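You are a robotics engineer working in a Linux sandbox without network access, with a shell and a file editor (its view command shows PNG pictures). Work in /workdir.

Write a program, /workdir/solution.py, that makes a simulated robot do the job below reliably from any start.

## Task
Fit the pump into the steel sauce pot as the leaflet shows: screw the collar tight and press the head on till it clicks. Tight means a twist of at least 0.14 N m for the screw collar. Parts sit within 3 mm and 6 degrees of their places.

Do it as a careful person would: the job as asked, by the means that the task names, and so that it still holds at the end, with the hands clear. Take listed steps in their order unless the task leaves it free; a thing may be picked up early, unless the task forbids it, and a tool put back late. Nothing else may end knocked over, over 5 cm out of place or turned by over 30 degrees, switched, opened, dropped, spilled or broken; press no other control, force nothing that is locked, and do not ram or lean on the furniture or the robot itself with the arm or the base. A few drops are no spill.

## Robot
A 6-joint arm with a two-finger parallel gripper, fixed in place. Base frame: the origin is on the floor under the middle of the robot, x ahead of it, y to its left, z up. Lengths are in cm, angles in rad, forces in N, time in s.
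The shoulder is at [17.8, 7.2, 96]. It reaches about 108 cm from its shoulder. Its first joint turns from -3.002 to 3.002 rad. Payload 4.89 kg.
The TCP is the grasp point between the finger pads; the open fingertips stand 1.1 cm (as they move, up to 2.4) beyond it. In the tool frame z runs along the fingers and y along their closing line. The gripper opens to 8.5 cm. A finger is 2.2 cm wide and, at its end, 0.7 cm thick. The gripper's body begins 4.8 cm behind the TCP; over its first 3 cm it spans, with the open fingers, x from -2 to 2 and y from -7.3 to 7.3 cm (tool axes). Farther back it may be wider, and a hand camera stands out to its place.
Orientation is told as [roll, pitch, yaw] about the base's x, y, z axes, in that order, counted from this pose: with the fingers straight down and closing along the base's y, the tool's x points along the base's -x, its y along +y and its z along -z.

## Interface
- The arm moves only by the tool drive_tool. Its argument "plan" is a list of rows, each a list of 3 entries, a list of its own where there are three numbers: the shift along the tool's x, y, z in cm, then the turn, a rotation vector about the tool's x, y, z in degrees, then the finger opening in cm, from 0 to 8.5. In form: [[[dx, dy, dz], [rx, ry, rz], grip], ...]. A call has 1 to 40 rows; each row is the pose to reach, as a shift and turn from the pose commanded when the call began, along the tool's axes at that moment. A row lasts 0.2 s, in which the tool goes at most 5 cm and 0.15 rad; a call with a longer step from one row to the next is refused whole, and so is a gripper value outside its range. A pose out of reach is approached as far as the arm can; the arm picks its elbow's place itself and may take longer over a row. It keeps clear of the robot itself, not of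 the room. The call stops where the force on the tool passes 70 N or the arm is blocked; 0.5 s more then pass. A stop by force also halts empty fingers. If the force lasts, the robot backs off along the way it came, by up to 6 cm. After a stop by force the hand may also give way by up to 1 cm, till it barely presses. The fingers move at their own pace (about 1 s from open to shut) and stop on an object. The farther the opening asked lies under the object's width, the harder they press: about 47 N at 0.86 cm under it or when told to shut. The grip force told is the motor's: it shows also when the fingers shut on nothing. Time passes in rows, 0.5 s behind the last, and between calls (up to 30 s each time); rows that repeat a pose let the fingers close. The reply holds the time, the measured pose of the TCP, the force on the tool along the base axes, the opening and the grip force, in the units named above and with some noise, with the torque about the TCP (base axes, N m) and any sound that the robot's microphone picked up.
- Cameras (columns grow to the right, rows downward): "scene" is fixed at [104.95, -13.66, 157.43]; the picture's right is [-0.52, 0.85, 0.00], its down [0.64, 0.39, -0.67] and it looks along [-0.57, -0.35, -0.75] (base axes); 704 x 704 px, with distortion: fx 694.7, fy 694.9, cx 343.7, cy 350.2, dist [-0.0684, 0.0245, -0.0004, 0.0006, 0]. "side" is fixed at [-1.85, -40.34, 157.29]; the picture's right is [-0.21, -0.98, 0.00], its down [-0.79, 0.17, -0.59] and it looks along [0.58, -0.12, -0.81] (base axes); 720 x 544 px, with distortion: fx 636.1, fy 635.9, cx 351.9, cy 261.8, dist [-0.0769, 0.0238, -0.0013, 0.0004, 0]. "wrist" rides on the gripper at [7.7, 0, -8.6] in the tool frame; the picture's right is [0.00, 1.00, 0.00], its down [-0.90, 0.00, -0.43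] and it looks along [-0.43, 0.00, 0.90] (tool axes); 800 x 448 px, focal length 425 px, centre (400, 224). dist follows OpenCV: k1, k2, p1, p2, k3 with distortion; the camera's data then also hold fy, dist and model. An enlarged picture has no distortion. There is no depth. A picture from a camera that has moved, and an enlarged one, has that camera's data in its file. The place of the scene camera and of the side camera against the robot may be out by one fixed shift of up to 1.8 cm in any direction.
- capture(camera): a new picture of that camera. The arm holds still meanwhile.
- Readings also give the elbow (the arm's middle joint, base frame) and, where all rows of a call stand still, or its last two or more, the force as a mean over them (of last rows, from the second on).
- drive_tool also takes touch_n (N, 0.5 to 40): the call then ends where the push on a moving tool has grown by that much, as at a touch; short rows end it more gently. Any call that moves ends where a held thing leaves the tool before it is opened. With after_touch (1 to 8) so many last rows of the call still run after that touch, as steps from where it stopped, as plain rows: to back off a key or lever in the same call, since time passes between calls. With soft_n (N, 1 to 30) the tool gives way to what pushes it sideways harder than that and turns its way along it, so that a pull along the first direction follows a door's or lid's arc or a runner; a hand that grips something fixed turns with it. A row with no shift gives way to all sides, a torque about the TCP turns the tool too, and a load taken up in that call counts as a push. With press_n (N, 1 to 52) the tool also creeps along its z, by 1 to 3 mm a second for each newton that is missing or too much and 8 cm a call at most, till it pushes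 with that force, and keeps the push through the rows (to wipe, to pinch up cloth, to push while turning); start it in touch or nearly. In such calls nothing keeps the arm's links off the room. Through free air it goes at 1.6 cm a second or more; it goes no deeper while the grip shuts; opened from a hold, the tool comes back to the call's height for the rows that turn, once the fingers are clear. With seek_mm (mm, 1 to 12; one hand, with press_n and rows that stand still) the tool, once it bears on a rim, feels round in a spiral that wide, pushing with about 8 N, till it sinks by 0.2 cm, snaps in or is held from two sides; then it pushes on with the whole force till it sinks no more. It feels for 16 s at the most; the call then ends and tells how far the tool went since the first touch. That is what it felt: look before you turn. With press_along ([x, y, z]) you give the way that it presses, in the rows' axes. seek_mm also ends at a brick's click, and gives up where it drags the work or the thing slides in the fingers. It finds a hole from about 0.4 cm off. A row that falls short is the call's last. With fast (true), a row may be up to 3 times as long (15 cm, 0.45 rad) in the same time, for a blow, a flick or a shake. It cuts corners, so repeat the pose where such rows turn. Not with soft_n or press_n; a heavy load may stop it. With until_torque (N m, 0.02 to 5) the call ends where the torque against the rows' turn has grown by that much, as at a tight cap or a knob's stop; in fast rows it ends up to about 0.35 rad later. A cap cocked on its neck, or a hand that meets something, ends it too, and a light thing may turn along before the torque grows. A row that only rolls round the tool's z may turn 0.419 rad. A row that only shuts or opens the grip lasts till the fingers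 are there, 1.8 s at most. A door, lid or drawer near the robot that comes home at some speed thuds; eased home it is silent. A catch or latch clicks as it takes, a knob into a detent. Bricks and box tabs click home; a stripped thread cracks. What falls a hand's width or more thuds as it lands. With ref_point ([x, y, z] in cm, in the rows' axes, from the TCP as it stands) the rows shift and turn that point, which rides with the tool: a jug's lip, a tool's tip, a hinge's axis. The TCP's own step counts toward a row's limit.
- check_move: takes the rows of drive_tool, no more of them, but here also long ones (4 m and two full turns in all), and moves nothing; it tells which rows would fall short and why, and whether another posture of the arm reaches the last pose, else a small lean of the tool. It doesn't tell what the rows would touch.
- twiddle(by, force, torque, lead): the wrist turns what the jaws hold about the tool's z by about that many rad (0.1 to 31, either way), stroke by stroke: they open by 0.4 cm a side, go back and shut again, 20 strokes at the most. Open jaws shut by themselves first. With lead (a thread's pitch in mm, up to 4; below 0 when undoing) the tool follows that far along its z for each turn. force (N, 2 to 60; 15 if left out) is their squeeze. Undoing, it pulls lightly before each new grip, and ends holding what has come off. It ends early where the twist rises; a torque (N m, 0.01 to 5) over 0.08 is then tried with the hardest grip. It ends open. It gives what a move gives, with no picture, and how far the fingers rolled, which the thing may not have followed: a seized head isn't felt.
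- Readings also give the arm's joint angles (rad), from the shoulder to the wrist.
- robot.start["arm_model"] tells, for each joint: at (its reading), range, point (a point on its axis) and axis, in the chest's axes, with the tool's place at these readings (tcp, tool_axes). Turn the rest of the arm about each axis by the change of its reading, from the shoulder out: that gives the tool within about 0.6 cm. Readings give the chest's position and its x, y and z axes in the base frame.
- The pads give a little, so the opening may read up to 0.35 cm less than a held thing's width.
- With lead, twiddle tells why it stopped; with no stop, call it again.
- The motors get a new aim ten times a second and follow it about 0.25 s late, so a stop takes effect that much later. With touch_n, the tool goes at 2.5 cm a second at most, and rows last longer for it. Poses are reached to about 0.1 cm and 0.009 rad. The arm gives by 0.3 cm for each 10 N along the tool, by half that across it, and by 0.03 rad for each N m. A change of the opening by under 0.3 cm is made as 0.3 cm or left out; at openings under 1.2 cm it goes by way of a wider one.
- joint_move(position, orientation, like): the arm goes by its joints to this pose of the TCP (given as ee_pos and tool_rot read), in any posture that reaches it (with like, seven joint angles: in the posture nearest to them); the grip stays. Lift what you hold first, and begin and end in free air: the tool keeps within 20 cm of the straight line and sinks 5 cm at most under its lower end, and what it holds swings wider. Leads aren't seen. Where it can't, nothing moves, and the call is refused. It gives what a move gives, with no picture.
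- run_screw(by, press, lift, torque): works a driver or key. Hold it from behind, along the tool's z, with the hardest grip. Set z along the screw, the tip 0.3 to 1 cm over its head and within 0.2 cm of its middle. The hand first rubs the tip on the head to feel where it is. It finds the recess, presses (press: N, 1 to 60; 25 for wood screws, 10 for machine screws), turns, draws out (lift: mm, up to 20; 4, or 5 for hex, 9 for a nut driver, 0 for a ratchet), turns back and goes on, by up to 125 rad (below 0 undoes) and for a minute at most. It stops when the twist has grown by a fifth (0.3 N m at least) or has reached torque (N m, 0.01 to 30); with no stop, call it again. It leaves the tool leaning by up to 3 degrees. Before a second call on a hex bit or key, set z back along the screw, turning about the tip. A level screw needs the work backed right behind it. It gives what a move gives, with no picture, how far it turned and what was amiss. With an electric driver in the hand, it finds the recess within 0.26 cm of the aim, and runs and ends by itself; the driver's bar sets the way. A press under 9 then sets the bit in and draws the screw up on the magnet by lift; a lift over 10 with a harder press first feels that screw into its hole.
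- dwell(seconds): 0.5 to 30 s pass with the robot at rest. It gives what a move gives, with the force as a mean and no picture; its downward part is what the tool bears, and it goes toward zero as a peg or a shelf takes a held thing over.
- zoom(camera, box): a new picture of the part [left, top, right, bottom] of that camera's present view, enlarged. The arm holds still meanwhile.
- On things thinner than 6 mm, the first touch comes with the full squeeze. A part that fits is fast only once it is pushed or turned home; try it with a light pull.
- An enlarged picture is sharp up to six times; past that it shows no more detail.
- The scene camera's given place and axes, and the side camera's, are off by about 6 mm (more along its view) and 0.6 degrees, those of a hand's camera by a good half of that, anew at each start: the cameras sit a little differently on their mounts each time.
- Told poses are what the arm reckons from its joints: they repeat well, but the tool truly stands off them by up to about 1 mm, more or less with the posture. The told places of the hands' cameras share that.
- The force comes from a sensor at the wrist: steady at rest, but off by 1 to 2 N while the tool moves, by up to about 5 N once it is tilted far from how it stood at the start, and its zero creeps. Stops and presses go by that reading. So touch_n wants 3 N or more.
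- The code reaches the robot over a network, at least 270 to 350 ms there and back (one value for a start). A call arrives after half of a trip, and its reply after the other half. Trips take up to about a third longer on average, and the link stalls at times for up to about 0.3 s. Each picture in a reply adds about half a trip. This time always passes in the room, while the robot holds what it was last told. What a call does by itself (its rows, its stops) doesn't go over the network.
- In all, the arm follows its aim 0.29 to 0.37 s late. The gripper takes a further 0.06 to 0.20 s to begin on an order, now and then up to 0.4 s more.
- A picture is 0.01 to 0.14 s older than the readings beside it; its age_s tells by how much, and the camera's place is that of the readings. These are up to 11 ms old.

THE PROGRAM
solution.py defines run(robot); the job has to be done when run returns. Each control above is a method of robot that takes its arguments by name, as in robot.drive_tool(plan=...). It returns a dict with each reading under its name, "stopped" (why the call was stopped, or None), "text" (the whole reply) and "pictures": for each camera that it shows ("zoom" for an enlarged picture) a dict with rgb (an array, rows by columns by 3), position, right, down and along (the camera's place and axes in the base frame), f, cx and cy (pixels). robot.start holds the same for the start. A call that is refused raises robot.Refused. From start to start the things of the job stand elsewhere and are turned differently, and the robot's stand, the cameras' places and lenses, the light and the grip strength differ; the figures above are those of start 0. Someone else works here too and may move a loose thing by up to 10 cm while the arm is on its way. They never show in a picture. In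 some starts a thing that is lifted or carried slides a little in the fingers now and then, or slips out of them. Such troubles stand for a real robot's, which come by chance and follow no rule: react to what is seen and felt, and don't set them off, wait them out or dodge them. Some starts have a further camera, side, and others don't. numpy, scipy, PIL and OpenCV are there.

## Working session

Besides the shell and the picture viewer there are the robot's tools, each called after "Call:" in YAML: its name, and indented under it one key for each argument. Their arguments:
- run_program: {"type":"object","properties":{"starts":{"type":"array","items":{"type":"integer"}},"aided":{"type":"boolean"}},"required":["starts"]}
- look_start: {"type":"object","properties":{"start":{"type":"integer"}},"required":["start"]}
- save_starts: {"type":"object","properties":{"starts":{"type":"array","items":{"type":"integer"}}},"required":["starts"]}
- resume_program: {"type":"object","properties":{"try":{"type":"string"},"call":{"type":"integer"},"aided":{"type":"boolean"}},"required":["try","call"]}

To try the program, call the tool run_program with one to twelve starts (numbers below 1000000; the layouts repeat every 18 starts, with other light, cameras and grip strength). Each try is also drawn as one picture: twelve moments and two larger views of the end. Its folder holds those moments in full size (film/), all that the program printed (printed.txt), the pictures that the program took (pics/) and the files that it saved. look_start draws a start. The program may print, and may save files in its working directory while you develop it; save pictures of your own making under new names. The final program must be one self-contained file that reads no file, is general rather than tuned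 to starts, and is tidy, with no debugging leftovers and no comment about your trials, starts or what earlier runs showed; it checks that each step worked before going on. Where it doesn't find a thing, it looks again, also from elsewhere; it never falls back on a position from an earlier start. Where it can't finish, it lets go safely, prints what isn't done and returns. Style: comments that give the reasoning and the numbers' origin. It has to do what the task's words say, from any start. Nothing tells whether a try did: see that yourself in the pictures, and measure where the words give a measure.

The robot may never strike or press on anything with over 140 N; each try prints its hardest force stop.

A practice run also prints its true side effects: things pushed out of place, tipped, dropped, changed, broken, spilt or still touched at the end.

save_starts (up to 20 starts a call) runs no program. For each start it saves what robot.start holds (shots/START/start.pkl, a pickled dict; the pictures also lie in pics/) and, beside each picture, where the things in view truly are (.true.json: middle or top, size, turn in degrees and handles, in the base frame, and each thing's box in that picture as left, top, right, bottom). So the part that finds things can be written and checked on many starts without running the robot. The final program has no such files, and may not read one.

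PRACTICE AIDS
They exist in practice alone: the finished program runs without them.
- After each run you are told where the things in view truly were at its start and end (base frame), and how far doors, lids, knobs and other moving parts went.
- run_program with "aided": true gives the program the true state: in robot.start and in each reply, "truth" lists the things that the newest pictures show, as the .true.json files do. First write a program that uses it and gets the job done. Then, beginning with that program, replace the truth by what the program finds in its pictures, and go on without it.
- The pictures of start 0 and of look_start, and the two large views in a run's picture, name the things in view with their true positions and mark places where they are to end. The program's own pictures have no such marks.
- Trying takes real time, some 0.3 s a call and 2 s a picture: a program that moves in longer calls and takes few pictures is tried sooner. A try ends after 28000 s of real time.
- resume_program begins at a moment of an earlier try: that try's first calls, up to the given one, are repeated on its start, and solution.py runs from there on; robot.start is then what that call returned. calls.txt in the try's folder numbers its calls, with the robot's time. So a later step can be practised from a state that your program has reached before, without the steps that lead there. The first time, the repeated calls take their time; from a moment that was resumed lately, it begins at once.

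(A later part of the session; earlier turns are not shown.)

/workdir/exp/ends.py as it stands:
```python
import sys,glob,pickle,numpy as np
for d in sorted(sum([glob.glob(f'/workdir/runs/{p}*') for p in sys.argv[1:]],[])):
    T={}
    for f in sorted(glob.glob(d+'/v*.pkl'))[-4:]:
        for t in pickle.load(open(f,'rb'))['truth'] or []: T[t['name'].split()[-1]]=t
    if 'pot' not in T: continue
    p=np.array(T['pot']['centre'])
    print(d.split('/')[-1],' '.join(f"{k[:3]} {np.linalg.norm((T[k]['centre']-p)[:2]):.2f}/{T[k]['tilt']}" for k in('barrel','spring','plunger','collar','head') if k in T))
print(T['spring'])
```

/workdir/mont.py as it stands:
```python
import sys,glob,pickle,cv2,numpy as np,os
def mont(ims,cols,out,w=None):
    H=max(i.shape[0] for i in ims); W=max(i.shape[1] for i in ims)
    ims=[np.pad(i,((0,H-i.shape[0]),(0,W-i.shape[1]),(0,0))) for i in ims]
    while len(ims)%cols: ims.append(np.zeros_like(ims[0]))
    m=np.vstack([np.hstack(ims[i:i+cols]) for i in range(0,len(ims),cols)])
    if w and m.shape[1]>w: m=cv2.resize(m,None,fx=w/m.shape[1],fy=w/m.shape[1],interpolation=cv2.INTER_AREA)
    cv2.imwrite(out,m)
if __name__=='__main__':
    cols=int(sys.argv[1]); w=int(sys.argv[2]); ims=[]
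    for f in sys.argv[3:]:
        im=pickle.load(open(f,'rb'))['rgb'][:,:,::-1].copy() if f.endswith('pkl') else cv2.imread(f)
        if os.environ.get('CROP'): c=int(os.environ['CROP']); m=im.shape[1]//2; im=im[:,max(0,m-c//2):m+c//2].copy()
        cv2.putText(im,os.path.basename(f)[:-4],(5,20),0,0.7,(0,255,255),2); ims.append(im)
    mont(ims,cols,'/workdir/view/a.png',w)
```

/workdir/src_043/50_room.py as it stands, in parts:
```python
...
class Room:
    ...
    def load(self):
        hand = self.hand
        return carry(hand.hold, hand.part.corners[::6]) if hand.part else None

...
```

View /workdir/runs/047_start10803/film.png

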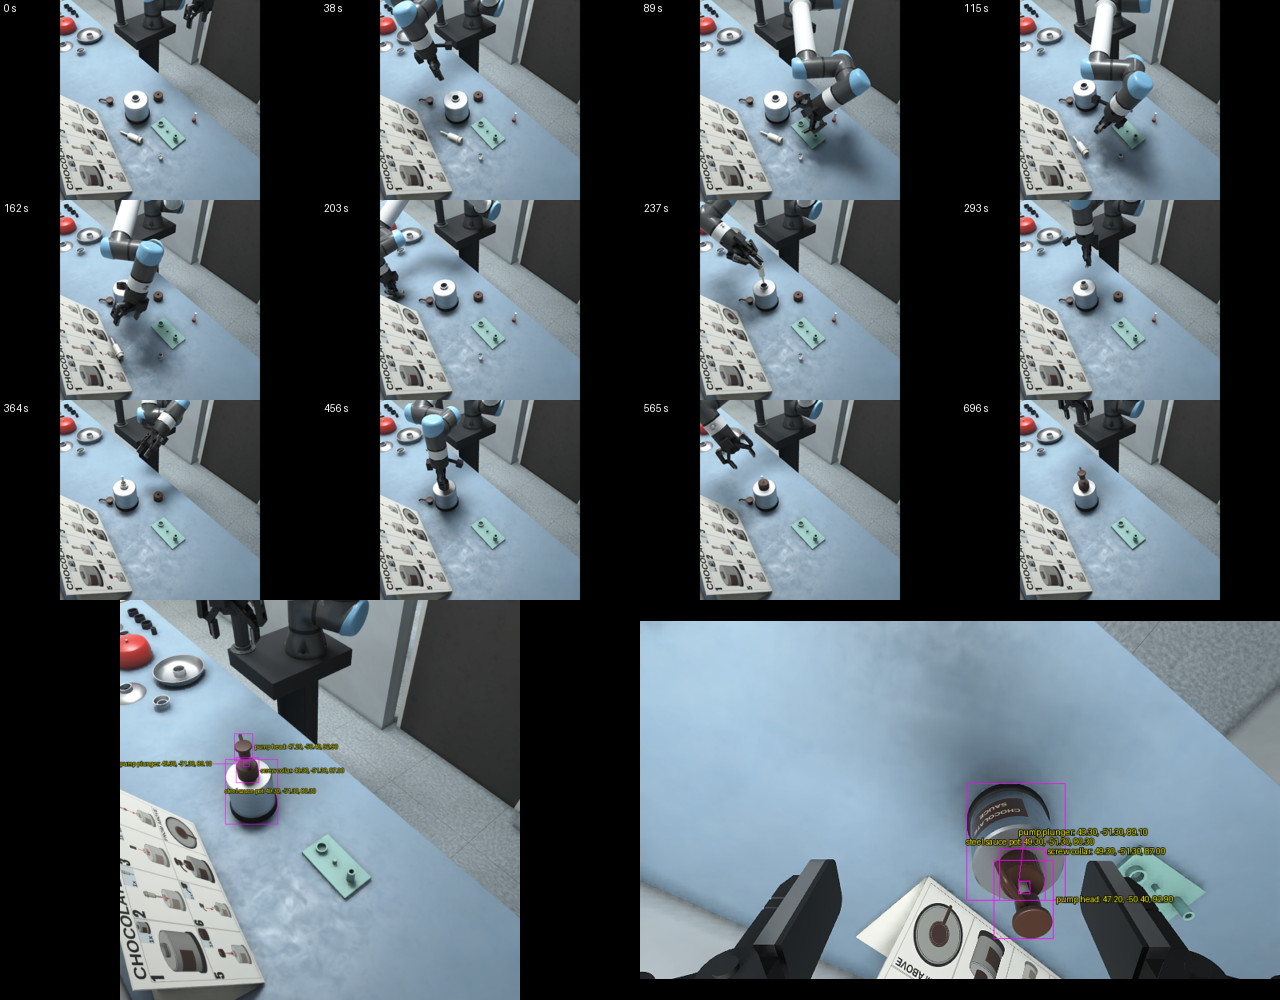

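```bash
cd /workdir && cat exp/mont.py | head -20; python3 exp/mont.py 3 420 runs/047_start10800/pics/{074,102,112,126,167,275}_zoom.png
```

```text
cat: exp/mont.py: No such file or directory
python3.13: can't open file '/workdir/exp/mont.py': [Errno 2] No such file or directory
```

View /workdir/view/a.png

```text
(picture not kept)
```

```bash
cd /workdir && cat mont.py; python3 mont.py 3 420 runs/047_start10800/pics/{074,102,112,126,167,275}_zoom.png; ls -la view/a.png; for d in runs/047_*; do echo $d $(ls $d/pics | grep zoom.png | cut -c1-3 | tr '\n' ' '); done
```

```text
import sys,glob,pickle,cv2,numpy as np,os
def mont(ims,cols,out,w=None):
    H=max(i.shape[0] for i in ims); W=max(i.shape[1] for i in ims)
    ims=[np.pad(i,((0,H-i.shape[0]),(0,W-i.shape[1]),(0,0))) for i in ims]
    while len(ims)%cols: ims.append(np.zeros_like(ims[0]))
    m=np.vstack([np.hstack(ims[i:i+cols]) for i in range(0,len(ims),cols)])
    if w and m.shape[1]>w: m=cv2.resize(m,None,fx=w/m.shape[1],fy=w/m.shape[1],interpolation=cv2.INTER_AREA)
    cv2.imwrite(out,m)
if __name__=='__main__':
    cols=int(sys.argv[1]); w=int(sys.argv[2]); ims=[]
    for f in sys.argv[3:]:
        im=pickle.load(open(f,'rb'))['rgb'][:,:,::-1].copy() if f.endswith('pkl') else cv2.imread(f)
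        if os.environ.get('CROP'): c=int(os.environ['CROP']); m=im.shape[1]//2; im=im[:,max(0,m-c//2):m+c//2].copy()
        cv2.putText(im,os.path.basename(f)[:-4],(5,20),0,0.7,(0,255,255),2); ims.append(im)
    mont(ims,cols,'/workdir/view/a.png',w)
-rw-r--r-- 1 agent agent 108332 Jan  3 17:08 view/a.png
runs/047_start10800 074 102 112 126 167 275
runs/047_start10801 070 098 109 125 152 262
runs/047_start10802 066 096 107 123 150 263
runs/047_start10803 098 127 138 153 180 286
runs/047_start10804 084 126 137 193 218 319
runs/047_start10805 069 098 110 126 153 264 278
runs/047_start10806 050 060 090 101 118 145 316
runs/047_start10807 051 081 092 107 143 256
runs/047_start10808 047 103 114 129 156 263
runs/047_start10809 066 098 110 143 177 293
runs/047_start10810 072 080 108 119 135 161 273
runs/047_start10811 048 077 089 104 142 245
```

```bash
cd /workdir && python3 mont.py 3 1200 runs/047_start10800/pics/{074,102,112,126,167,275}_zoom.png
```

```text
(no output)
```

View /workdir/view/a.png

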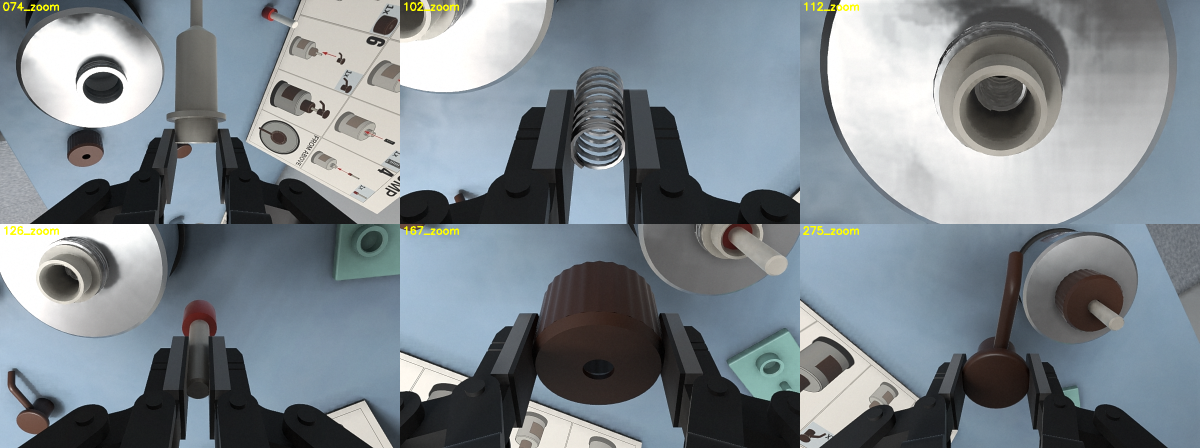

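Call:
run_program:
  starts: [10812,10813,10814,10815,10816,10817,10821,10822,10827,10829,10840,10858]

```text
start 10812: the program ran to its end; ended at 762 s after 311 calls; force stops 0; side effects: none; picture: runs/048_start10812/film.png
truly, at the start (base frame, cm): steel sauce pot middle [31.5, 43.3, 80.3], turned 88.0 degrees; pump barrel middle [45.5, 56.4, 75.3], turned -60.0 degrees; pump spring middle [43.1, 46.4, 75.8], turned 100.0 degrees; pump plunger middle [55.8, 60.7, 77.3], turned -13.0 degrees; screw collar middle [49.6, 41.7, 75.7], turned 56.0 degrees; pump head middle [38.0, 29.6, 75.5], turned -147.0 degrees; fountain crown middle [46.8, -3.5, 75.3], turned 90.0 degrees; large tier middle [53.3, -18.0, 75.5], turned -90.0 degrees
truly, at the end (base frame, cm): steel sauce pot middle [31.6, 43.3, 80.3], turned 88.0 degrees; pump barrel middle [31.6, 43.2, 82.6], turned -125.0 degrees; pump spring middle [31.6, 43.4, 84.0], turned 124.0 degrees; pump plunger middle [31.6, 43.3, 89.1], turned -8.0 degrees; screw collar middle [31.6, 43.3, 87.0], turned 71.0 degrees; pump head middle [33.9, 43.2, 92.9], turned 88.0 degrees

start 10813: the program ran to its end; ended at 930 s after 380 calls; force stops 0; side effects: none; picture: runs/048_start10813/film.png
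truly, at the start (base frame, cm): steel sauce pot middle [53.0, 63.5, 80.3], turned 90.0 degrees; pump barrel middle [47.5, 49.8, 75.3], turned -12.0 degrees; pump spring middle [28.3, 67.7, 75.8], turned 167.0 degrees; pump plunger middle [54.9, 54.2, 77.3], turned 78.0 degrees; screw collar middle [49.0, 36.3, 75.7], turned -9.0 degrees; pump head middle [35.8, 55.3, 75.5], turned -40.0 degrees; fountain crown middle [46.8, -8.5, 75.3], turned 90.0 degrees
truly, at the end (base frame, cm): steel sauce pot middle [53.0, 63.4, 80.3], turned 90.0 degrees; pump barrel middle [53.0, 63.4, 82.6], turned 99.0 degrees; pump spring middle [53.1, 63.4, 84.0], turned 158.0 degrees; pump plunger middle [53.0, 63.4, 89.1], turned 74.0 degrees; screw collar middle [53.0, 63.4, 87.0], turned 55.0 degrees; pump head middle [55.3, 63.4, 92.9], turned 89.0 degrees

start 10814: the program ran to its end; ended at 662 s after 278 calls; force stops 0; side effects: none; picture: runs/048_start10814/film.png
truly, at the start (base frame, cm): steel sauce pot middle [40.8, -57.7, 80.3], turned 169.0 degrees; pump barrel middle [72.8, -53.7, 75.6], turned 34.0 degrees; pump spring middle [61.8, -60.4, 75.8], turned 56.0 degrees; pump plunger middle [50.9, -46.5, 77.3], turned 3.0 degrees; screw collar middle [48.3, -72.3, 75.7], turned -103.0 degrees; pump head middle [27.3, -51.5, 75.5], turned 9.0 degrees; pump parts stand middle [67.5, -46.8, 76.2], turned 166.0 degrees
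truly, at the end (base frame, cm): steel sauce pot middle [40.8, -57.7, 80.3], turned 168.0 degrees; pump barrel middle [40.8, -57.7, 82.6], turned -45.0 degrees; pump spring middle [41.0, -57.7, 84.0], turned 57.0 degrees; pump plunger middle [40.9, -57.7, 89.1], turned -18.0 degrees; screw collar middle [40.8, -57.7, 87.0], turned -151.0 degrees; pump head middle [41.3, -55.5, 92.9], turned 168.0 degrees

start 10815: the program ran to its end; ended at 635 s after 275 calls; force stops 0; side effects: none; picture: runs/048_start10815/film.png
truly, at the start (base frame, cm): steel sauce pot middle [31.5, 43.4, 80.3], turned -172.0 degrees; pump barrel middle [52.4, 55.3, 75.3], turned -49.0 degrees; pump spring middle [33.9, 65.6, 75.8], turned -32.0 degrees; pump plunger middle [54.8, 55.5, 77.3], turned -128.0 degrees; screw collar middle [46.2, 40.4, 75.7], turned 41.0 degrees; pump head middle [49.9, 28.2, 75.5], turned -158.0 degrees
truly, at the end (base frame, cm): steel sauce pot middle [31.5, 43.4, 80.3], turned -172.0 degrees; pump barrel middle [31.5, 43.3, 82.6], turned -105.0 degrees; pump spring middle [31.4, 43.3, 84.0], turned -43.0 degrees; pump plunger middle [31.4, 43.3, 89.1], turned -168.0 degrees; screw collar middle [31.5, 43.4, 87.0], turned 44.0 degrees; pump head middle [31.1, 45.6, 92.9], turned -172.0 degrees

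start 10816: the program ran to its end; ended at 736 s after 298 calls; force stops 0; side effects: none; picture: runs/048_start10816/film.png
truly, at the start (base frame, cm): steel sauce pot middle [40.8, 52.1, 80.3], turned 59.0 degrees; pump barrel middle [33.6, 86.5, 75.3], turned -77.0 degrees; pump spring middle [49.8, 67.2, 75.8], turned 141.0 degrees; pump plunger middle [41.0, 81.7, 77.3], turned -153.0 degrees; screw collar middle [28.0, 38.5, 75.7], turned -138.0 degrees; pump head middle [55.4, 46.8, 75.5], turned -83.0 degrees
truly, at the end (base frame, cm): steel sauce pot middle [40.8, 52.1, 80.3], turned 59.0 degrees; pump barrel middle [40.8, 52.1, 82.6], turned -53.0 degrees; pump spring middle [40.7, 52.3, 84.0], turned 100.0 degrees; pump plunger middle [40.8, 52.1, 89.1], turned 144.0 degrees; screw collar middle [40.8, 52.1, 87.0], turned -144.0 degrees; pump head middle [42.8, 50.9, 92.9], turned 60.0 degrees; leaflet middle [73.3, 44.7, 87.3], turned -85.0 degrees

start 10817: the program ran to its end; ended at 732 s after 303 calls; force stops 0; side effects: none; picture: runs/048_start10817/film.png
truly, at the start (base frame, cm): steel sauce pot middle [51.6, 52.1, 80.3], turned 172.0 degrees; pump barrel middle [39.9, 59.7, 75.3], turned -155.0 degrees; pump spring middle [50.0, 72.0, 75.8], turned 122.0 degrees; pump plunger middle [31.3, 60.3, 77.3], turned -38.0 degrees; screw collar middle [30.5, 79.2, 75.7], turned 79.0 degrees; pump head middle [35.1, 34.1, 75.5], turned -8.0 degrees
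truly, at the end (base frame, cm): steel sauce pot middle [51.7, 52.1, 80.3], turned 171.0 degrees; pump barrel middle [51.7, 52.1, 82.6], turned -111.0 degrees; pump spring middle [51.6, 52.1, 84.0], turned 101.0 degrees; pump plunger middle [51.7, 52.1, 89.1], turned -38.0 degrees; screw collar middle [51.7, 52.1, 87.0], turned 28.0 degrees; pump head middle [52.0, 54.3, 92.9], turned 171.0 degrees

start 10821: the program ran to its end; ended at 602 s after 248 calls; force stops 0; side effects: none; picture: runs/048_start10821/film.png
truly, at the start (base frame, cm): steel sauce pot middle [58.7, -51.3, 80.3], turned -115.0 degrees; pump barrel middle [67.2, -61.0, 75.3], turned 115.0 degrees; pump spring middle [83.0, -57.0, 75.8], turned 38.0 degrees; pump plunger middle [78.9, -32.9, 77.3], turned -67.0 degrees; screw collar middle [57.6, -37.4, 75.7], turned 30.0 degrees; pump head middle [42.7, -59.5, 75.5], turned -53.0 degrees; leaflet middle [64.2, -79.4, 87.3], turned 170.0 degrees
truly, at the end (base frame, cm): steel sauce pot middle [58.7, -51.3, 80.3], turned -115.0 degrees; pump barrel middle [58.7, -51.2, 82.6], turned 115.0 degrees; pump spring middle [58.7, -51.1, 84.0], turned 59.0 degrees; pump plunger middle [58.7, -51.3, 89.1], turned -77.0 degrees; screw collar middle [58.7, -51.3, 87.0], turned 4.0 degrees; pump head middle [56.6, -50.3, 92.9], turned -114.0 degrees

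start 10822: the program ran to its end; ended at 561 s after 243 calls; force stops 0; side effects: none; picture: runs/048_start10822/film.png
truly, at the start (base frame, cm): steel sauce pot middle [45.4, -48.5, 80.3], turned -113.0 degrees; pump barrel middle [80.9, -46.7, 75.3], turned -135.0 degrees; pump spring middle [62.4, -26.8, 74.8], turned -176.0 degrees; pump plunger middle [47.3, -31.1, 77.3], turned 8.0 degrees; screw collar middle [32.3, -38.0, 75.7], turned 136.0 degrees; pump head middle [18.4, -51.2, 75.5], turned -77.0 degrees; pump parts stand middle [62.1, -33.6, 76.2], turned -169.0 degrees
truly, at the end (base frame, cm): steel sauce pot middle [45.3, -48.5, 80.3], turned -113.0 degrees; pump barrel middle [45.3, -48.5, 82.6], turned 134.0 degrees; pump spring middle [45.1, -48.5, 84.0], turned 47.0 degrees; pump plunger middle [45.3, -48.5, 89.1], turned -23.0 degrees; screw collar middle [45.3, -48.5, 87.0], turned 122.0 degrees; pump head middle [43.2, -47.6, 92.9], turned -112.0 degrees

start 10827: the program ran to its end; ended at 737 s after 299 calls; force stops 0; side effects: none; picture: runs/048_start10827/film.png
truly, at the start (base frame, cm): steel sauce pot middle [25.3, -53.3, 80.3], turned 33.0 degrees; pump barrel middle [35.3, -43.1, 75.3], turned 120.0 degrees; pump spring middle [57.7, -44.5, 74.8], turned 117.0 degrees; pump plunger middle [54.2, -52.9, 74.8], turned 23.0 degrees; screw collar middle [27.7, -73.5, 75.7], turned 85.0 degrees; pump head middle [42.3, -63.7, 75.5], turned 10.0 degrees; pump parts stand middle [47.8, -45.6, 76.2], turned -153.0 degrees
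truly, at the end (base frame, cm): steel sauce pot middle [25.3, -53.3, 80.3], turned 33.0 degrees; pump barrel middle [25.3, -53.2, 82.6], turned 115.0 degrees; pump spring middle [25.3, -53.4, 84.0], turned 17.0 degrees; pump plunger middle [25.3, -53.3, 89.1], turned 54.0 degrees; screw collar middle [25.3, -53.3, 87.0], turned 86.0 degrees; pump head middle [26.5, -55.2, 92.9], turned 33.0 degrees; pump parts stand middle [47.8, -45.6, 76.2], turned -153.0 degrees

start 10829: the program ran to its end; ended at 585 s after 254 calls; force stops 0; side effects: none; picture: runs/048_start10829/film.png
truly, at the start (base frame, cm): steel sauce pot middle [44.4, 50.9, 80.3], turned -109.0 degrees; pump barrel middle [36.0, 83.9, 75.3], turned 76.0 degrees; pump spring middle [41.0, 63.9, 76.8], turned -36.0 degrees; pump plunger middle [55.4, 36.7, 77.3], turned 9.0 degrees; screw collar middle [42.1, 33.6, 75.7], turned -37.0 degrees; pump head middle [30.2, 55.1, 75.5], turned -127.0 degrees; leaflet middle [71.0, 40.8, 87.3], turned -85.0 degrees
truly, at the end (base frame, cm): steel sauce pot middle [44.5, 50.9, 80.3], turned -109.0 degrees; pump barrel middle [44.4, 50.8, 82.6], turned 10.0 degrees; pump spring middle [44.4, 50.9, 84.0], turned -52.0 degrees; pump plunger middle [44.4, 50.8, 89.1], turned 17.0 degrees; screw collar middle [44.5, 50.9, 87.0], turned -40.0 degrees; pump head middle [42.2, 51.6, 92.9], turned -109.0 degrees

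start 10840: the program ran to its end; ended at 582 s after 255 calls; force stops 0; side effects: none; picture: runs/048_start10840/film.png
truly, at the start (base frame, cm): steel sauce pot middle [45.4, -48.5, 80.3], turned -113.0 degrees; pump barrel middle [80.9, -46.7, 75.3], turned -135.0 degrees; pump spring middle [62.4, -26.8, 74.8], turned -176.0 degrees; pump plunger middle [47.3, -31.1, 77.3], turned 8.0 degrees; screw collar middle [32.3, -38.0, 75.7], turned 136.0 degrees; pump head middle [18.4, -51.2, 75.5], turned -77.0 degrees; pump parts stand middle [62.1, -33.6, 76.2], turned -169.0 degrees
truly, at the end (base frame, cm): steel sauce pot middle [45.4, -48.5, 80.3], turned -113.0 degrees; pump barrel middle [45.4, -48.5, 82.6], turned 134.0 degrees; pump spring middle [45.3, -48.4, 84.0], turned 32.0 degrees; pump plunger middle [45.4, -48.5, 89.1], turned -26.0 degrees; screw collar middle [45.4, -48.5, 87.0], turned 115.0 degrees; pump head middle [43.2, -47.6, 92.9], turned -113.0 degrees

start 10858: the program ran to its end; ended at 571 s after 241 calls; force stops 0; side effects: none; picture: runs/048_start10858/film.png
truly, at the start (base frame, cm): steel sauce pot middle [45.4, -48.5, 80.3], turned -113.0 degrees; pump barrel middle [80.9, -46.7, 75.3], turned -135.0 degrees; pump spring middle [62.4, -26.8, 74.8], turned -176.0 degrees; pump plunger middle [47.3, -31.1, 77.3], turned 8.0 degrees; screw collar middle [32.3, -38.0, 75.7], turned 136.0 degrees; pump head middle [18.4, -51.2, 75.5], turned -77.0 degrees; fountain crown middle [-13.5, -51.8, 75.3], turned 0.0 degrees; leaflet middle [43.1, -81.2, 87.3], turned 176.0 degrees
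truly, at the end (base frame, cm): steel sauce pot middle [45.4, -48.5, 80.3], turned -113.0 degrees; pump barrel middle [45.4, -48.5, 82.6], turned 135.0 degrees; pump spring middle [45.5, -48.5, 84.0], turned 35.0 degrees; pump plunger middle [45.5, -48.5, 89.1], turned 18.0 degrees; screw collar middle [45.4, -48.5, 87.0], turned 119.0 degrees; pump head middle [43.3, -47.6, 92.9], turned -113.0 degrees
```

```bash
cd /workdir; cat runs/048_*/printed.txt | head; python3 exp/ends.py 023 024 025 039 041 | grep -o "spr [0-9.]*/[0-9]*" | sort | uniq -c | tail -8
cat > exp/takes.py <<'E'
import sys,glob,json,numpy as np
for d in sorted(sum([glob.glob(f'/workdir/runs/{p}*') for p in sys.argv[1:]],[])):
    out=[]
    for f in sorted(glob.glob(d+'/pics/*_wrist.json')+glob.glob(d+'/pics/*_zoom.json')):
        j=json.load(open(f)); n=f.split('/')[-1][:3]
        if 'zoom' in f: out.append('Z'); continue
        dn,al,p=(np.array(j[k],float) for k in('down','along','position'))
        x=-.9*dn-.43*al; z=-.43*dn+.9*al; t=p-7.7*x+8.6*z
        if t[2]<86.5: g=t+z*(75.5-t[2])/z[2]; out.append(f'{n}({g[0]:.0f},{g[1]:.0f},h{t[2]-74:.0f})')
    print(d[-5:],' '.join(out))
E
python3 exp/takes.py 047 048
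```

```text
      1 spr 0.22/180
      1 spr 0.32/0
      1 spr 11.54/90
      1 spr 24.44/90
      1 spr 32.90/90
      1 spr 4.44/90
      1 spr 4.78/0
      1 spr 4.84/90
10800 040(86,-59,h8) 064(13,-56,h7) Z 093(62,-53,h9) Z Z 119(53,-73,h12) Z 142(33,-43,h12) 145(33,-44,h8) 151(39,-44,h12) 154(41,-45,h8) Z 266(28,-60,h9) Z
10801 038(84,-47,h8) 060(13,-57,h7) Z 089(57,-53,h9) Z Z 116(57,-58,h11) Z 143(38,-55,h8) Z 254(35,-47,h9) Z
10802 037(77,-51,h8) 056(25,-48,h8) Z 081(52,-54,h11) 086(52,-53,h9) Z Z 114(89,-45,h12) Z 137(60,-59,h12) 142(60,-59,h8) Z 255(48,-64,h9) Z
10803 040(72,-59,h7) 071(69,-69,h8) 090(32,-66,h8) Z 115(83,-56,h10) 117(84,-57,h9) Z Z 145(79,-33,h11) Z 167(58,-37,h12) 171(58,-37,h8) Z 278(45,-58,h9) Z
10804 040(77,-43,h8) 076(76,-66,h8) Z 099(62,-29,h9) 101(63,-28,h12) 104(62,-26,h5) 113(63,-27,h12) 118(62,-27,h9) Z Z 141(48,-31,h12) 144(47,-31,h11) 156(47,-31,h12) 158(47,-31,h12) 181(46,-36,h12) 185(45,-35,h11) Z 207(32,-37,h11) 210(32,-38,h8) Z 311(21,-51,h9) Z
10805 039(32,76,h8) 059(55,32,h8) Z 089(49,69,h9) Z Z 114(51,82,h11) Z 144(53,54,h8) Z 254(42,36,h9) Z Z
10806 040(61,-38,h8) Z Z 080(58,-56,h9) Z Z 108(82,-45,h12) Z 133(54,-46,h12) 135(54,-47,h8) Z 248(38,-41,h8) 276(43,-54,h8) 292(34,-46,h8) 308(33,-45,h9) Z
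10807 041(28,62,h8) Z 072(51,53,h9) Z Z 099(46,38,h12) Z 125(34,32,h8) 134(37,23,h8) Z 247(42,29,h9) Z
10808 037(33,68,h8) Z 065(50,64,h9) 094(50,58,h9) Z Z 121(41,62,h12) Z 145(33,50,h12) 148(32,50,h8) Z 256(51,27,h9) Z
10809 038(34,-44,h9) 057(59,-30,h8) Z 082(57,-45,h11) 085(57,-45,h12) 089(59,-44,h6) Z Z 113(53,-52,h11) 117(55,-54,h8) 135(62,-29,h6) Z 160(28,-74,h8) 169(21,-78,h8) Z 285(42,-62,h9) Z
10810 040(92,-39,h9) 062(26,-46,h8) Z Z 094(74,-54,h10) 099(75,-54,h9) Z Z 124(43,-54,h12) 126(43,-54,h12) Z 153(53,-60,h8) Z 264(64,-61,h9) Z
10811 038(41,83,h8) Z 065(41,62,h12) 068(41,64,h10) Z Z 096(55,37,h12) Z 121(41,33,h12) 123(42,34,h8) 130(34,30,h12) 133(35,30,h8) Z 237(32,54,h9) Z
10812 041(44,56,h8) 060(62,31,h8) Z Z Z Z 119(62,30,h8) Z 147(44,46,h9) Z Z 173(56,61,h12) Z 200(50,42,h8) Z 297(39,28,h9) 308(34,29,h9) Z
10813 038(46,45,h8) Z 063(29,67,h10) 065(29,66,h12) 068(28,68,h9) 102(45,58,h11) 104(45,57,h12) 107(45,58,h7) Z Z 133(55,54,h11) Z 155(49,37,h11) 160(49,36,h8) Z 265(37,57,h9) 290(32,55,h12) 293(35,54,h7) 308(38,41,h8) 335(53,50,h7) 351(47,45,h8) 378(41,49,h9) Z
10814 037(74,-55,h9) 058(14,-59,h8) 077(14,-65,h8) Z 104(62,-60,h9) Z Z 128(51,-47,h11) 130(51,-47,h12) Z 152(49,-72,h12) 157(48,-72,h8) Z 267(27,-49,h9) Z
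10815 038(51,54,h8) 056(63,30,h8) Z 086(34,66,h9) Z Z 113(55,55,h11) Z 135(46,40,h12) 139(46,40,h8) Z 252(51,26,h9) Z Z
10816 037(35,87,h8) 057(43,29,h8) 087(45,34,h8) Z 111(51,68,h11) 115(50,67,h9) Z Z 140(41,82,h12) 142(41,82,h12) Z 169(28,39,h8) Z 276(58,47,h9) Z Z
10817 040(38,65,h8) Z 070(50,72,h9) Z Z 098(31,60,h12) Z 124(31,79,h12) 127(31,79,h8) Z 239(35,36,h9) 250(28,31,h9) 278(34,51,h8) 294(43,35,h9) Z
10821 041(72,-59,h7) Z 071(84,-57,h9) Z Z 098(79,-33,h11) Z 124(57,-37,h12) 126(57,-37,h8) Z 240(44,-58,h9) Z
10822 039(77,-43,h8) Z 065(62,-26,h12) 067(62,-27,h12) 070(62,-26,h6) Z Z 095(47,-31,h12) 097(47,-31,h12) Z 125(32,-38,h8) Z 233(21,-51,h9) Z
10827 040(34,-44,h8) 059(58,-30,h8) Z 084(56,-44,h12) 086(56,-44,h12) 091(59,-44,h6) Z Z 114(52,-52,h11) 119(55,-54,h8) 136(61,-29,h6) Z 163(28,-73,h8) 172(30,-67,h8) Z 281(42,-61,h9) Z
10829 038(41,83,h8) Z 069(41,64,h10) Z Z 097(55,37,h11) Z 124(42,34,h8) Z 241(32,54,h9) Z
10840 039(77,-43,h8) Z 065(63,-25,h12) 067(62,-26,h12) 070(62,-25,h5) Z Z 095(47,-31,h12) 097(47,-31,h11) Z 126(32,-38,h8) Z 246(21,-51,h9) Z
10858 040(77,-43,h8) Z 065(63,-26,h11) 067(63,-27,h11) 070(62,-25,h5) Z Z 095(47,-32,h12) 097(47,-31,h11) Z 121(32,-38,h11) 126(32,-38,h8) Z 232(21,-51,h9) Z
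```

```bash
cd /workdir && python3 exp/ends.py 023 024 025 039 041 | grep -E "spr (0\.3|[1-9])"; ls runs/048_start10812/pics | grep png | sed -n 16,40p | tr '\n' ' '; python3 mont.py 4 1400 $(ls runs/048_start10812/pics/*.png | awk -F/ '{n=substr($NF,1,3)+0; if(n>=56 && n<=130) print}')
```

```text
024_start112 bar 0.10/0 spr 4.78/0 plu 16.80/0 col 16.79/0 hea 27.13/0
024_start114 bar 0.00/0 spr 24.44/90 plu 39.08/0 col 15.94/0 hea 23.30/0
024_start116 bar 0.10/0 spr 4.44/90 plu 0.14/0 col 20.30/0 hea 18.80/0
024_start117 bar 0.10/0 spr 32.90/90 plu 29.00/95 col 20.34/0 hea 19.93/0
024_start118 bar 0.10/0 spr 4.84/90 plu 8.37/0 col 20.81/0 hea 19.79/0
024_start119 bar 0.14/0 spr 11.54/90 plu 11.76/95 col 17.56/0 hea 14.90/0
025_start131 bar 0.10/0 spr 0.32/0 plu 0.10/0 col 0.00/0 hea 2.28/2
037_wrist.png 041_wrist.png 055_wrist.png 058_wrist.png 060_wrist.png 069_wrist.png 070_zoom.png 078_wrist.png 079_zoom.png 088_wrist.png 089_zoom.png 098_wrist.png 099_zoom.png 114_wrist.png 117_wrist.png 119_wrist.png 127_wrist.png 128_zoom.png 137_wrist.png 140_wrist.png 142_wrist.png 144_wrist.png 147_wrist.png 154_wrist.png 155_zoom.png 
```

View /workdir/view/a.png

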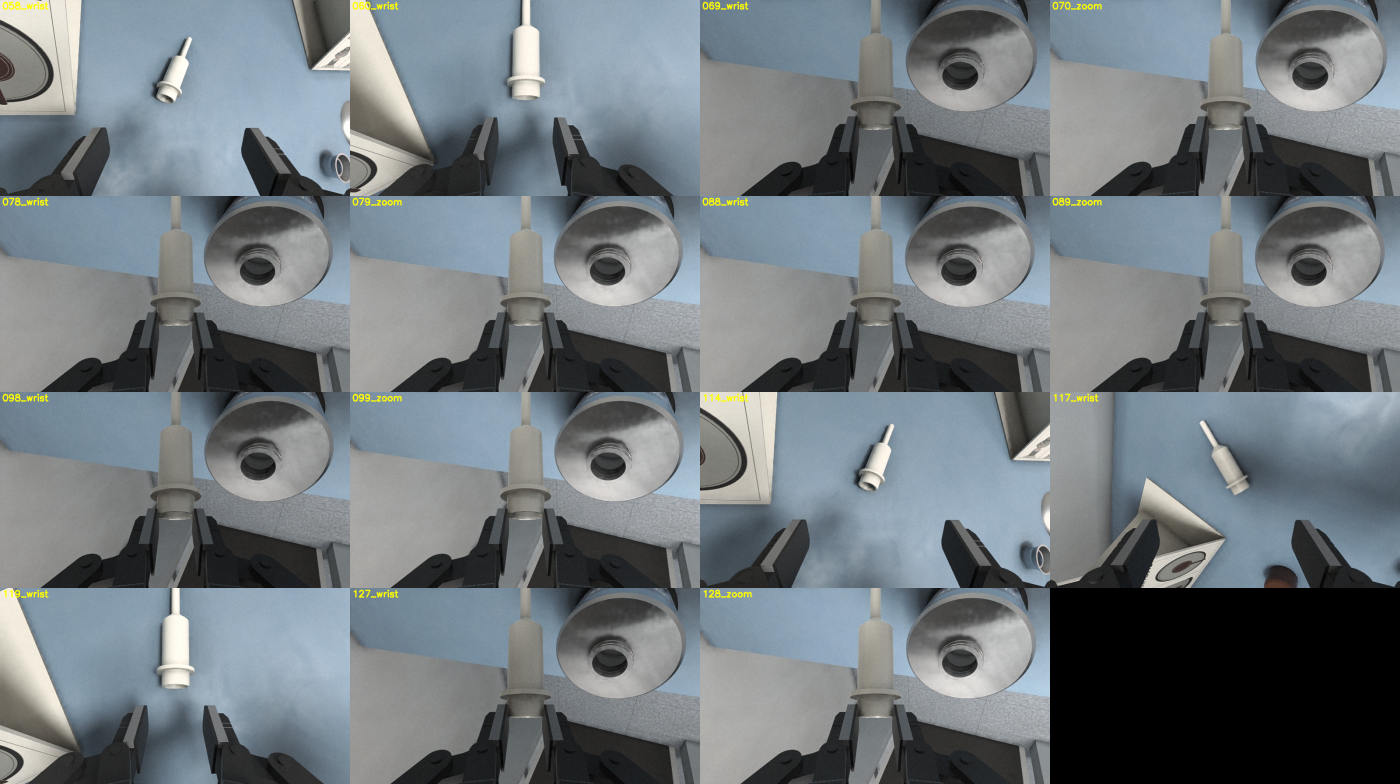

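```bash
cd /workdir && cat > exp/strip.py <<'E'
import sys,glob,cv2,numpy as np
rows=[]
for a in sys.argv[1:]:
    s,lo,hi=a.split(':'); d=glob.glob(f'/workdir/runs/04[78]_start{s}')[0]
    fs=[f for f in sorted(glob.glob(d+'/pics/*_wrist.png')) if int(lo)<=int(f.split('/')[-1][:3])<=int(hi)]
    fs=fs if len(fs)<=5 else fs[:3]+fs[-2:]; ims=[]
    for f in fs:
        im=cv2.resize(cv2.imread(f),(286,160),interpolation=cv2.INTER_AREA); cv2.putText(im,s+' '+f.split('/')[-1][:3],(3,14),0,.5,(0,255,255),1); ims.append(im)
    rows.append(np.hstack(ims+[np.zeros_like(ims[0])]*(5-len(ims))))
cv2.imwrite('/workdir/view/a.png',np.vstack(rows))
E
python3 exp/strip.py 10804:40:76 10804:104:118 10804:144:185 10806:248:276 10808:65:94 10813:68:107 10813:265:293 10814:58:77 10816:57:87 10817:250:278
```

```text
(no output)
```

View /workdir/view/a.png

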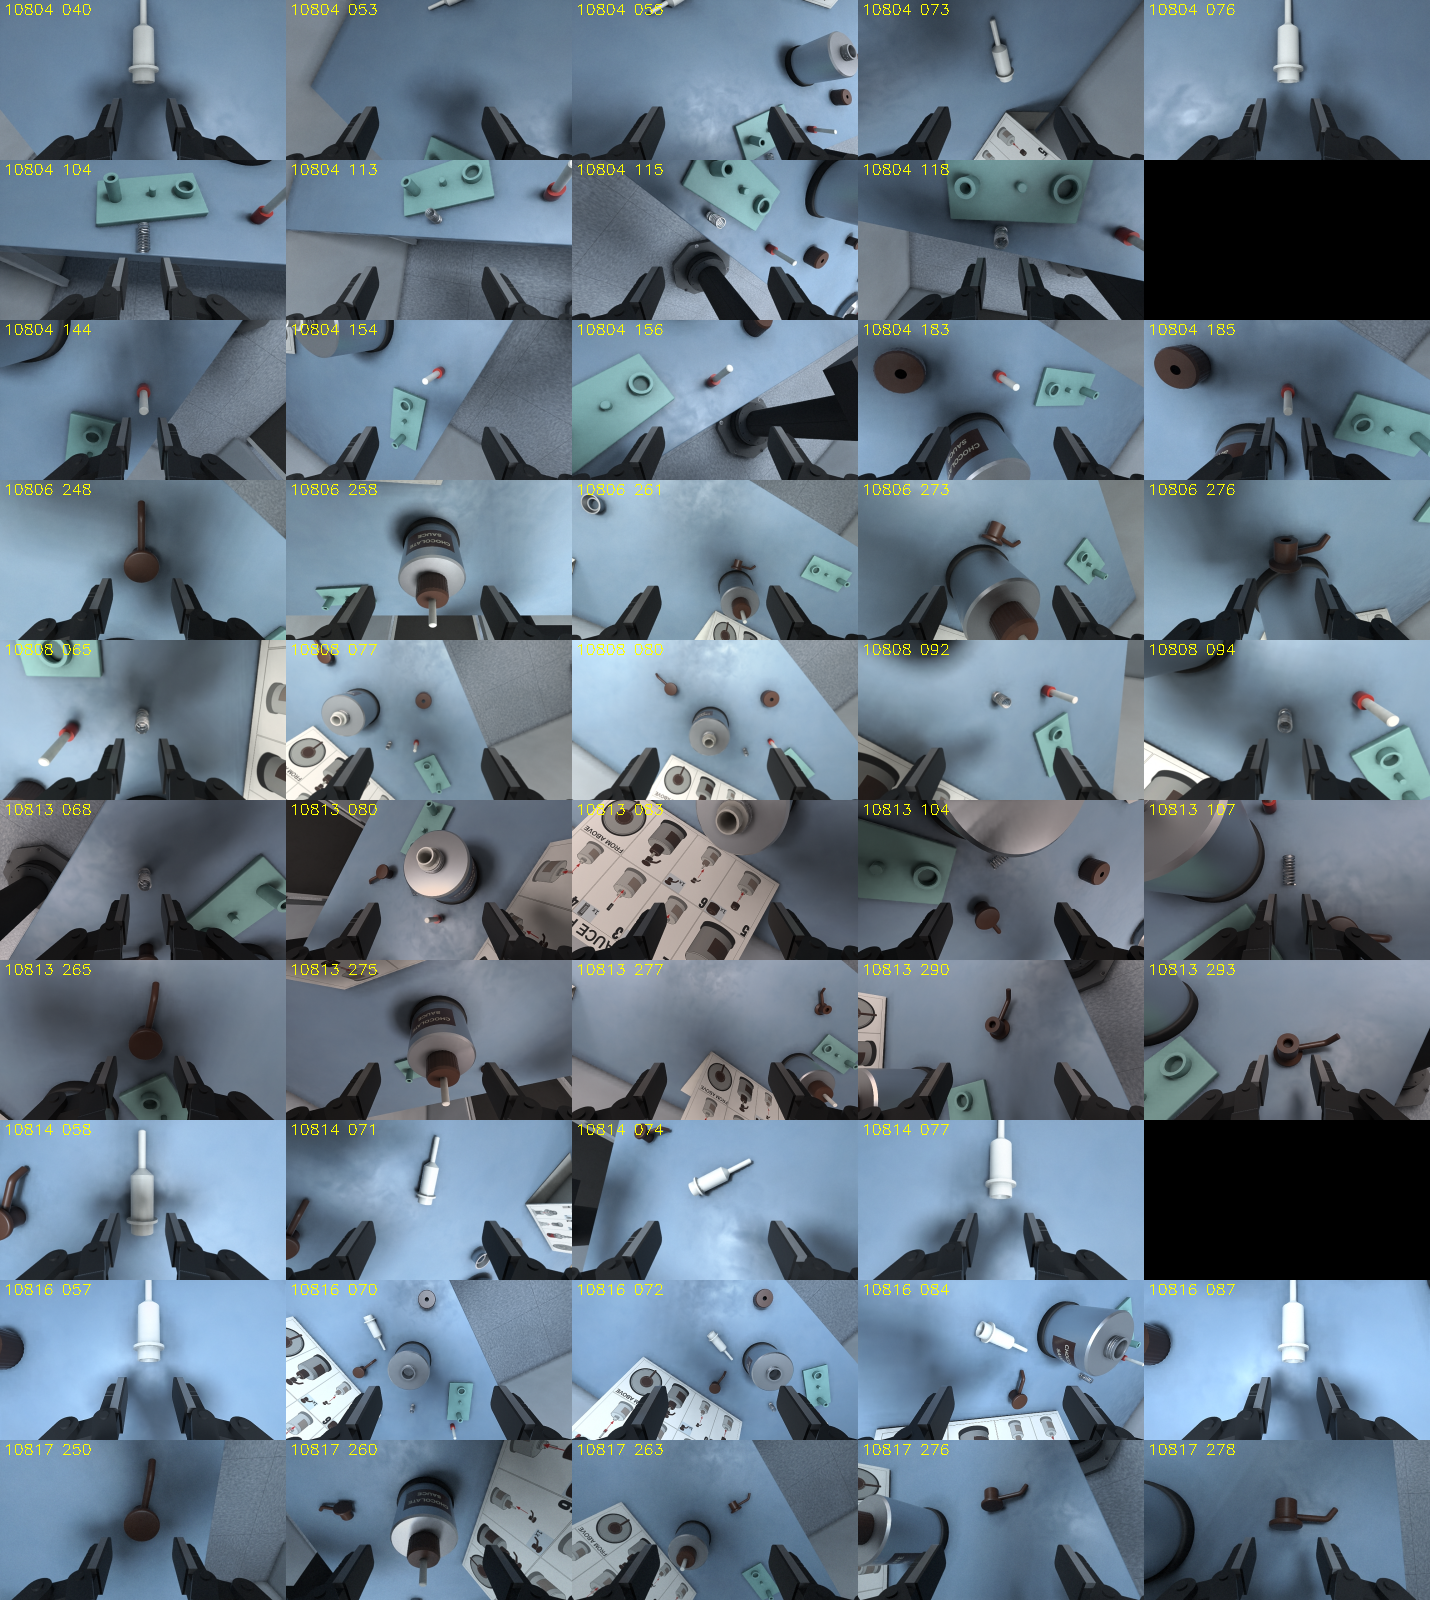

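```bash
cd /workdir && python3 exp/strip.py 10800:142:154 10807:122:134 10809:157:169 10811:121:133 10812:294:308 10817:236:250 10827:160:172 && python3 - <<'E'
import cv2
im=cv2.imread('/workdir/view/a.png'); cv2.imwrite('/workdir/view/a.png',cv2.resize(im,None,fx=.75,fy=.75,interpolation=cv2.INTER_AREA))
E
cmp solution.py runs/048_start10858/solution.py && cmp solution.py runs/047_start10800/solution.py && echo "final = tested"; grep -n -E "^import|^from|print\(|open\(|pickle|truth" solution.py; wc -c runs/04[78]_*/printed.txt | tail -1
```

```text
final = tested
7:import collections
8:import functools
9:import itertools
11:import cv2
12:import numpy as np
13:from scipy import ndimage
14:from scipy.spatial.transform import Rotation
1970:                print(f"Not done ({reason}):", "; ".join(name for name, _ in self.steps[number:]))
0 total
```

View /workdir/view/a.png

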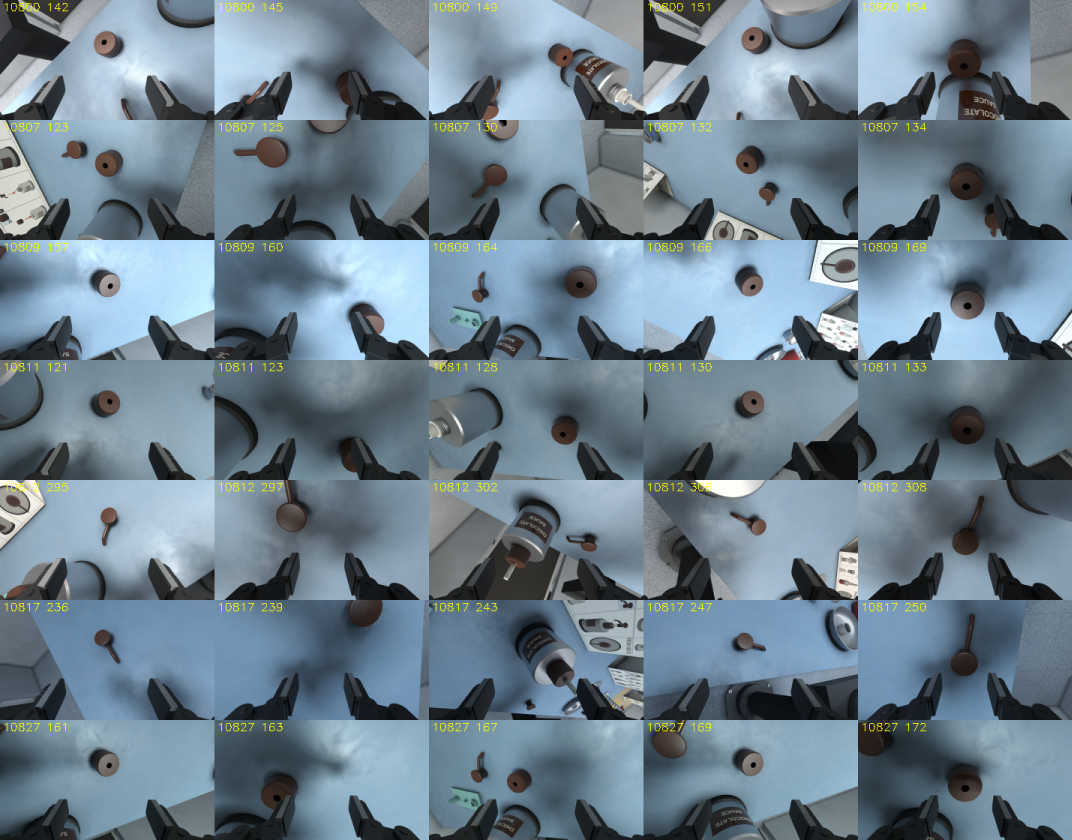

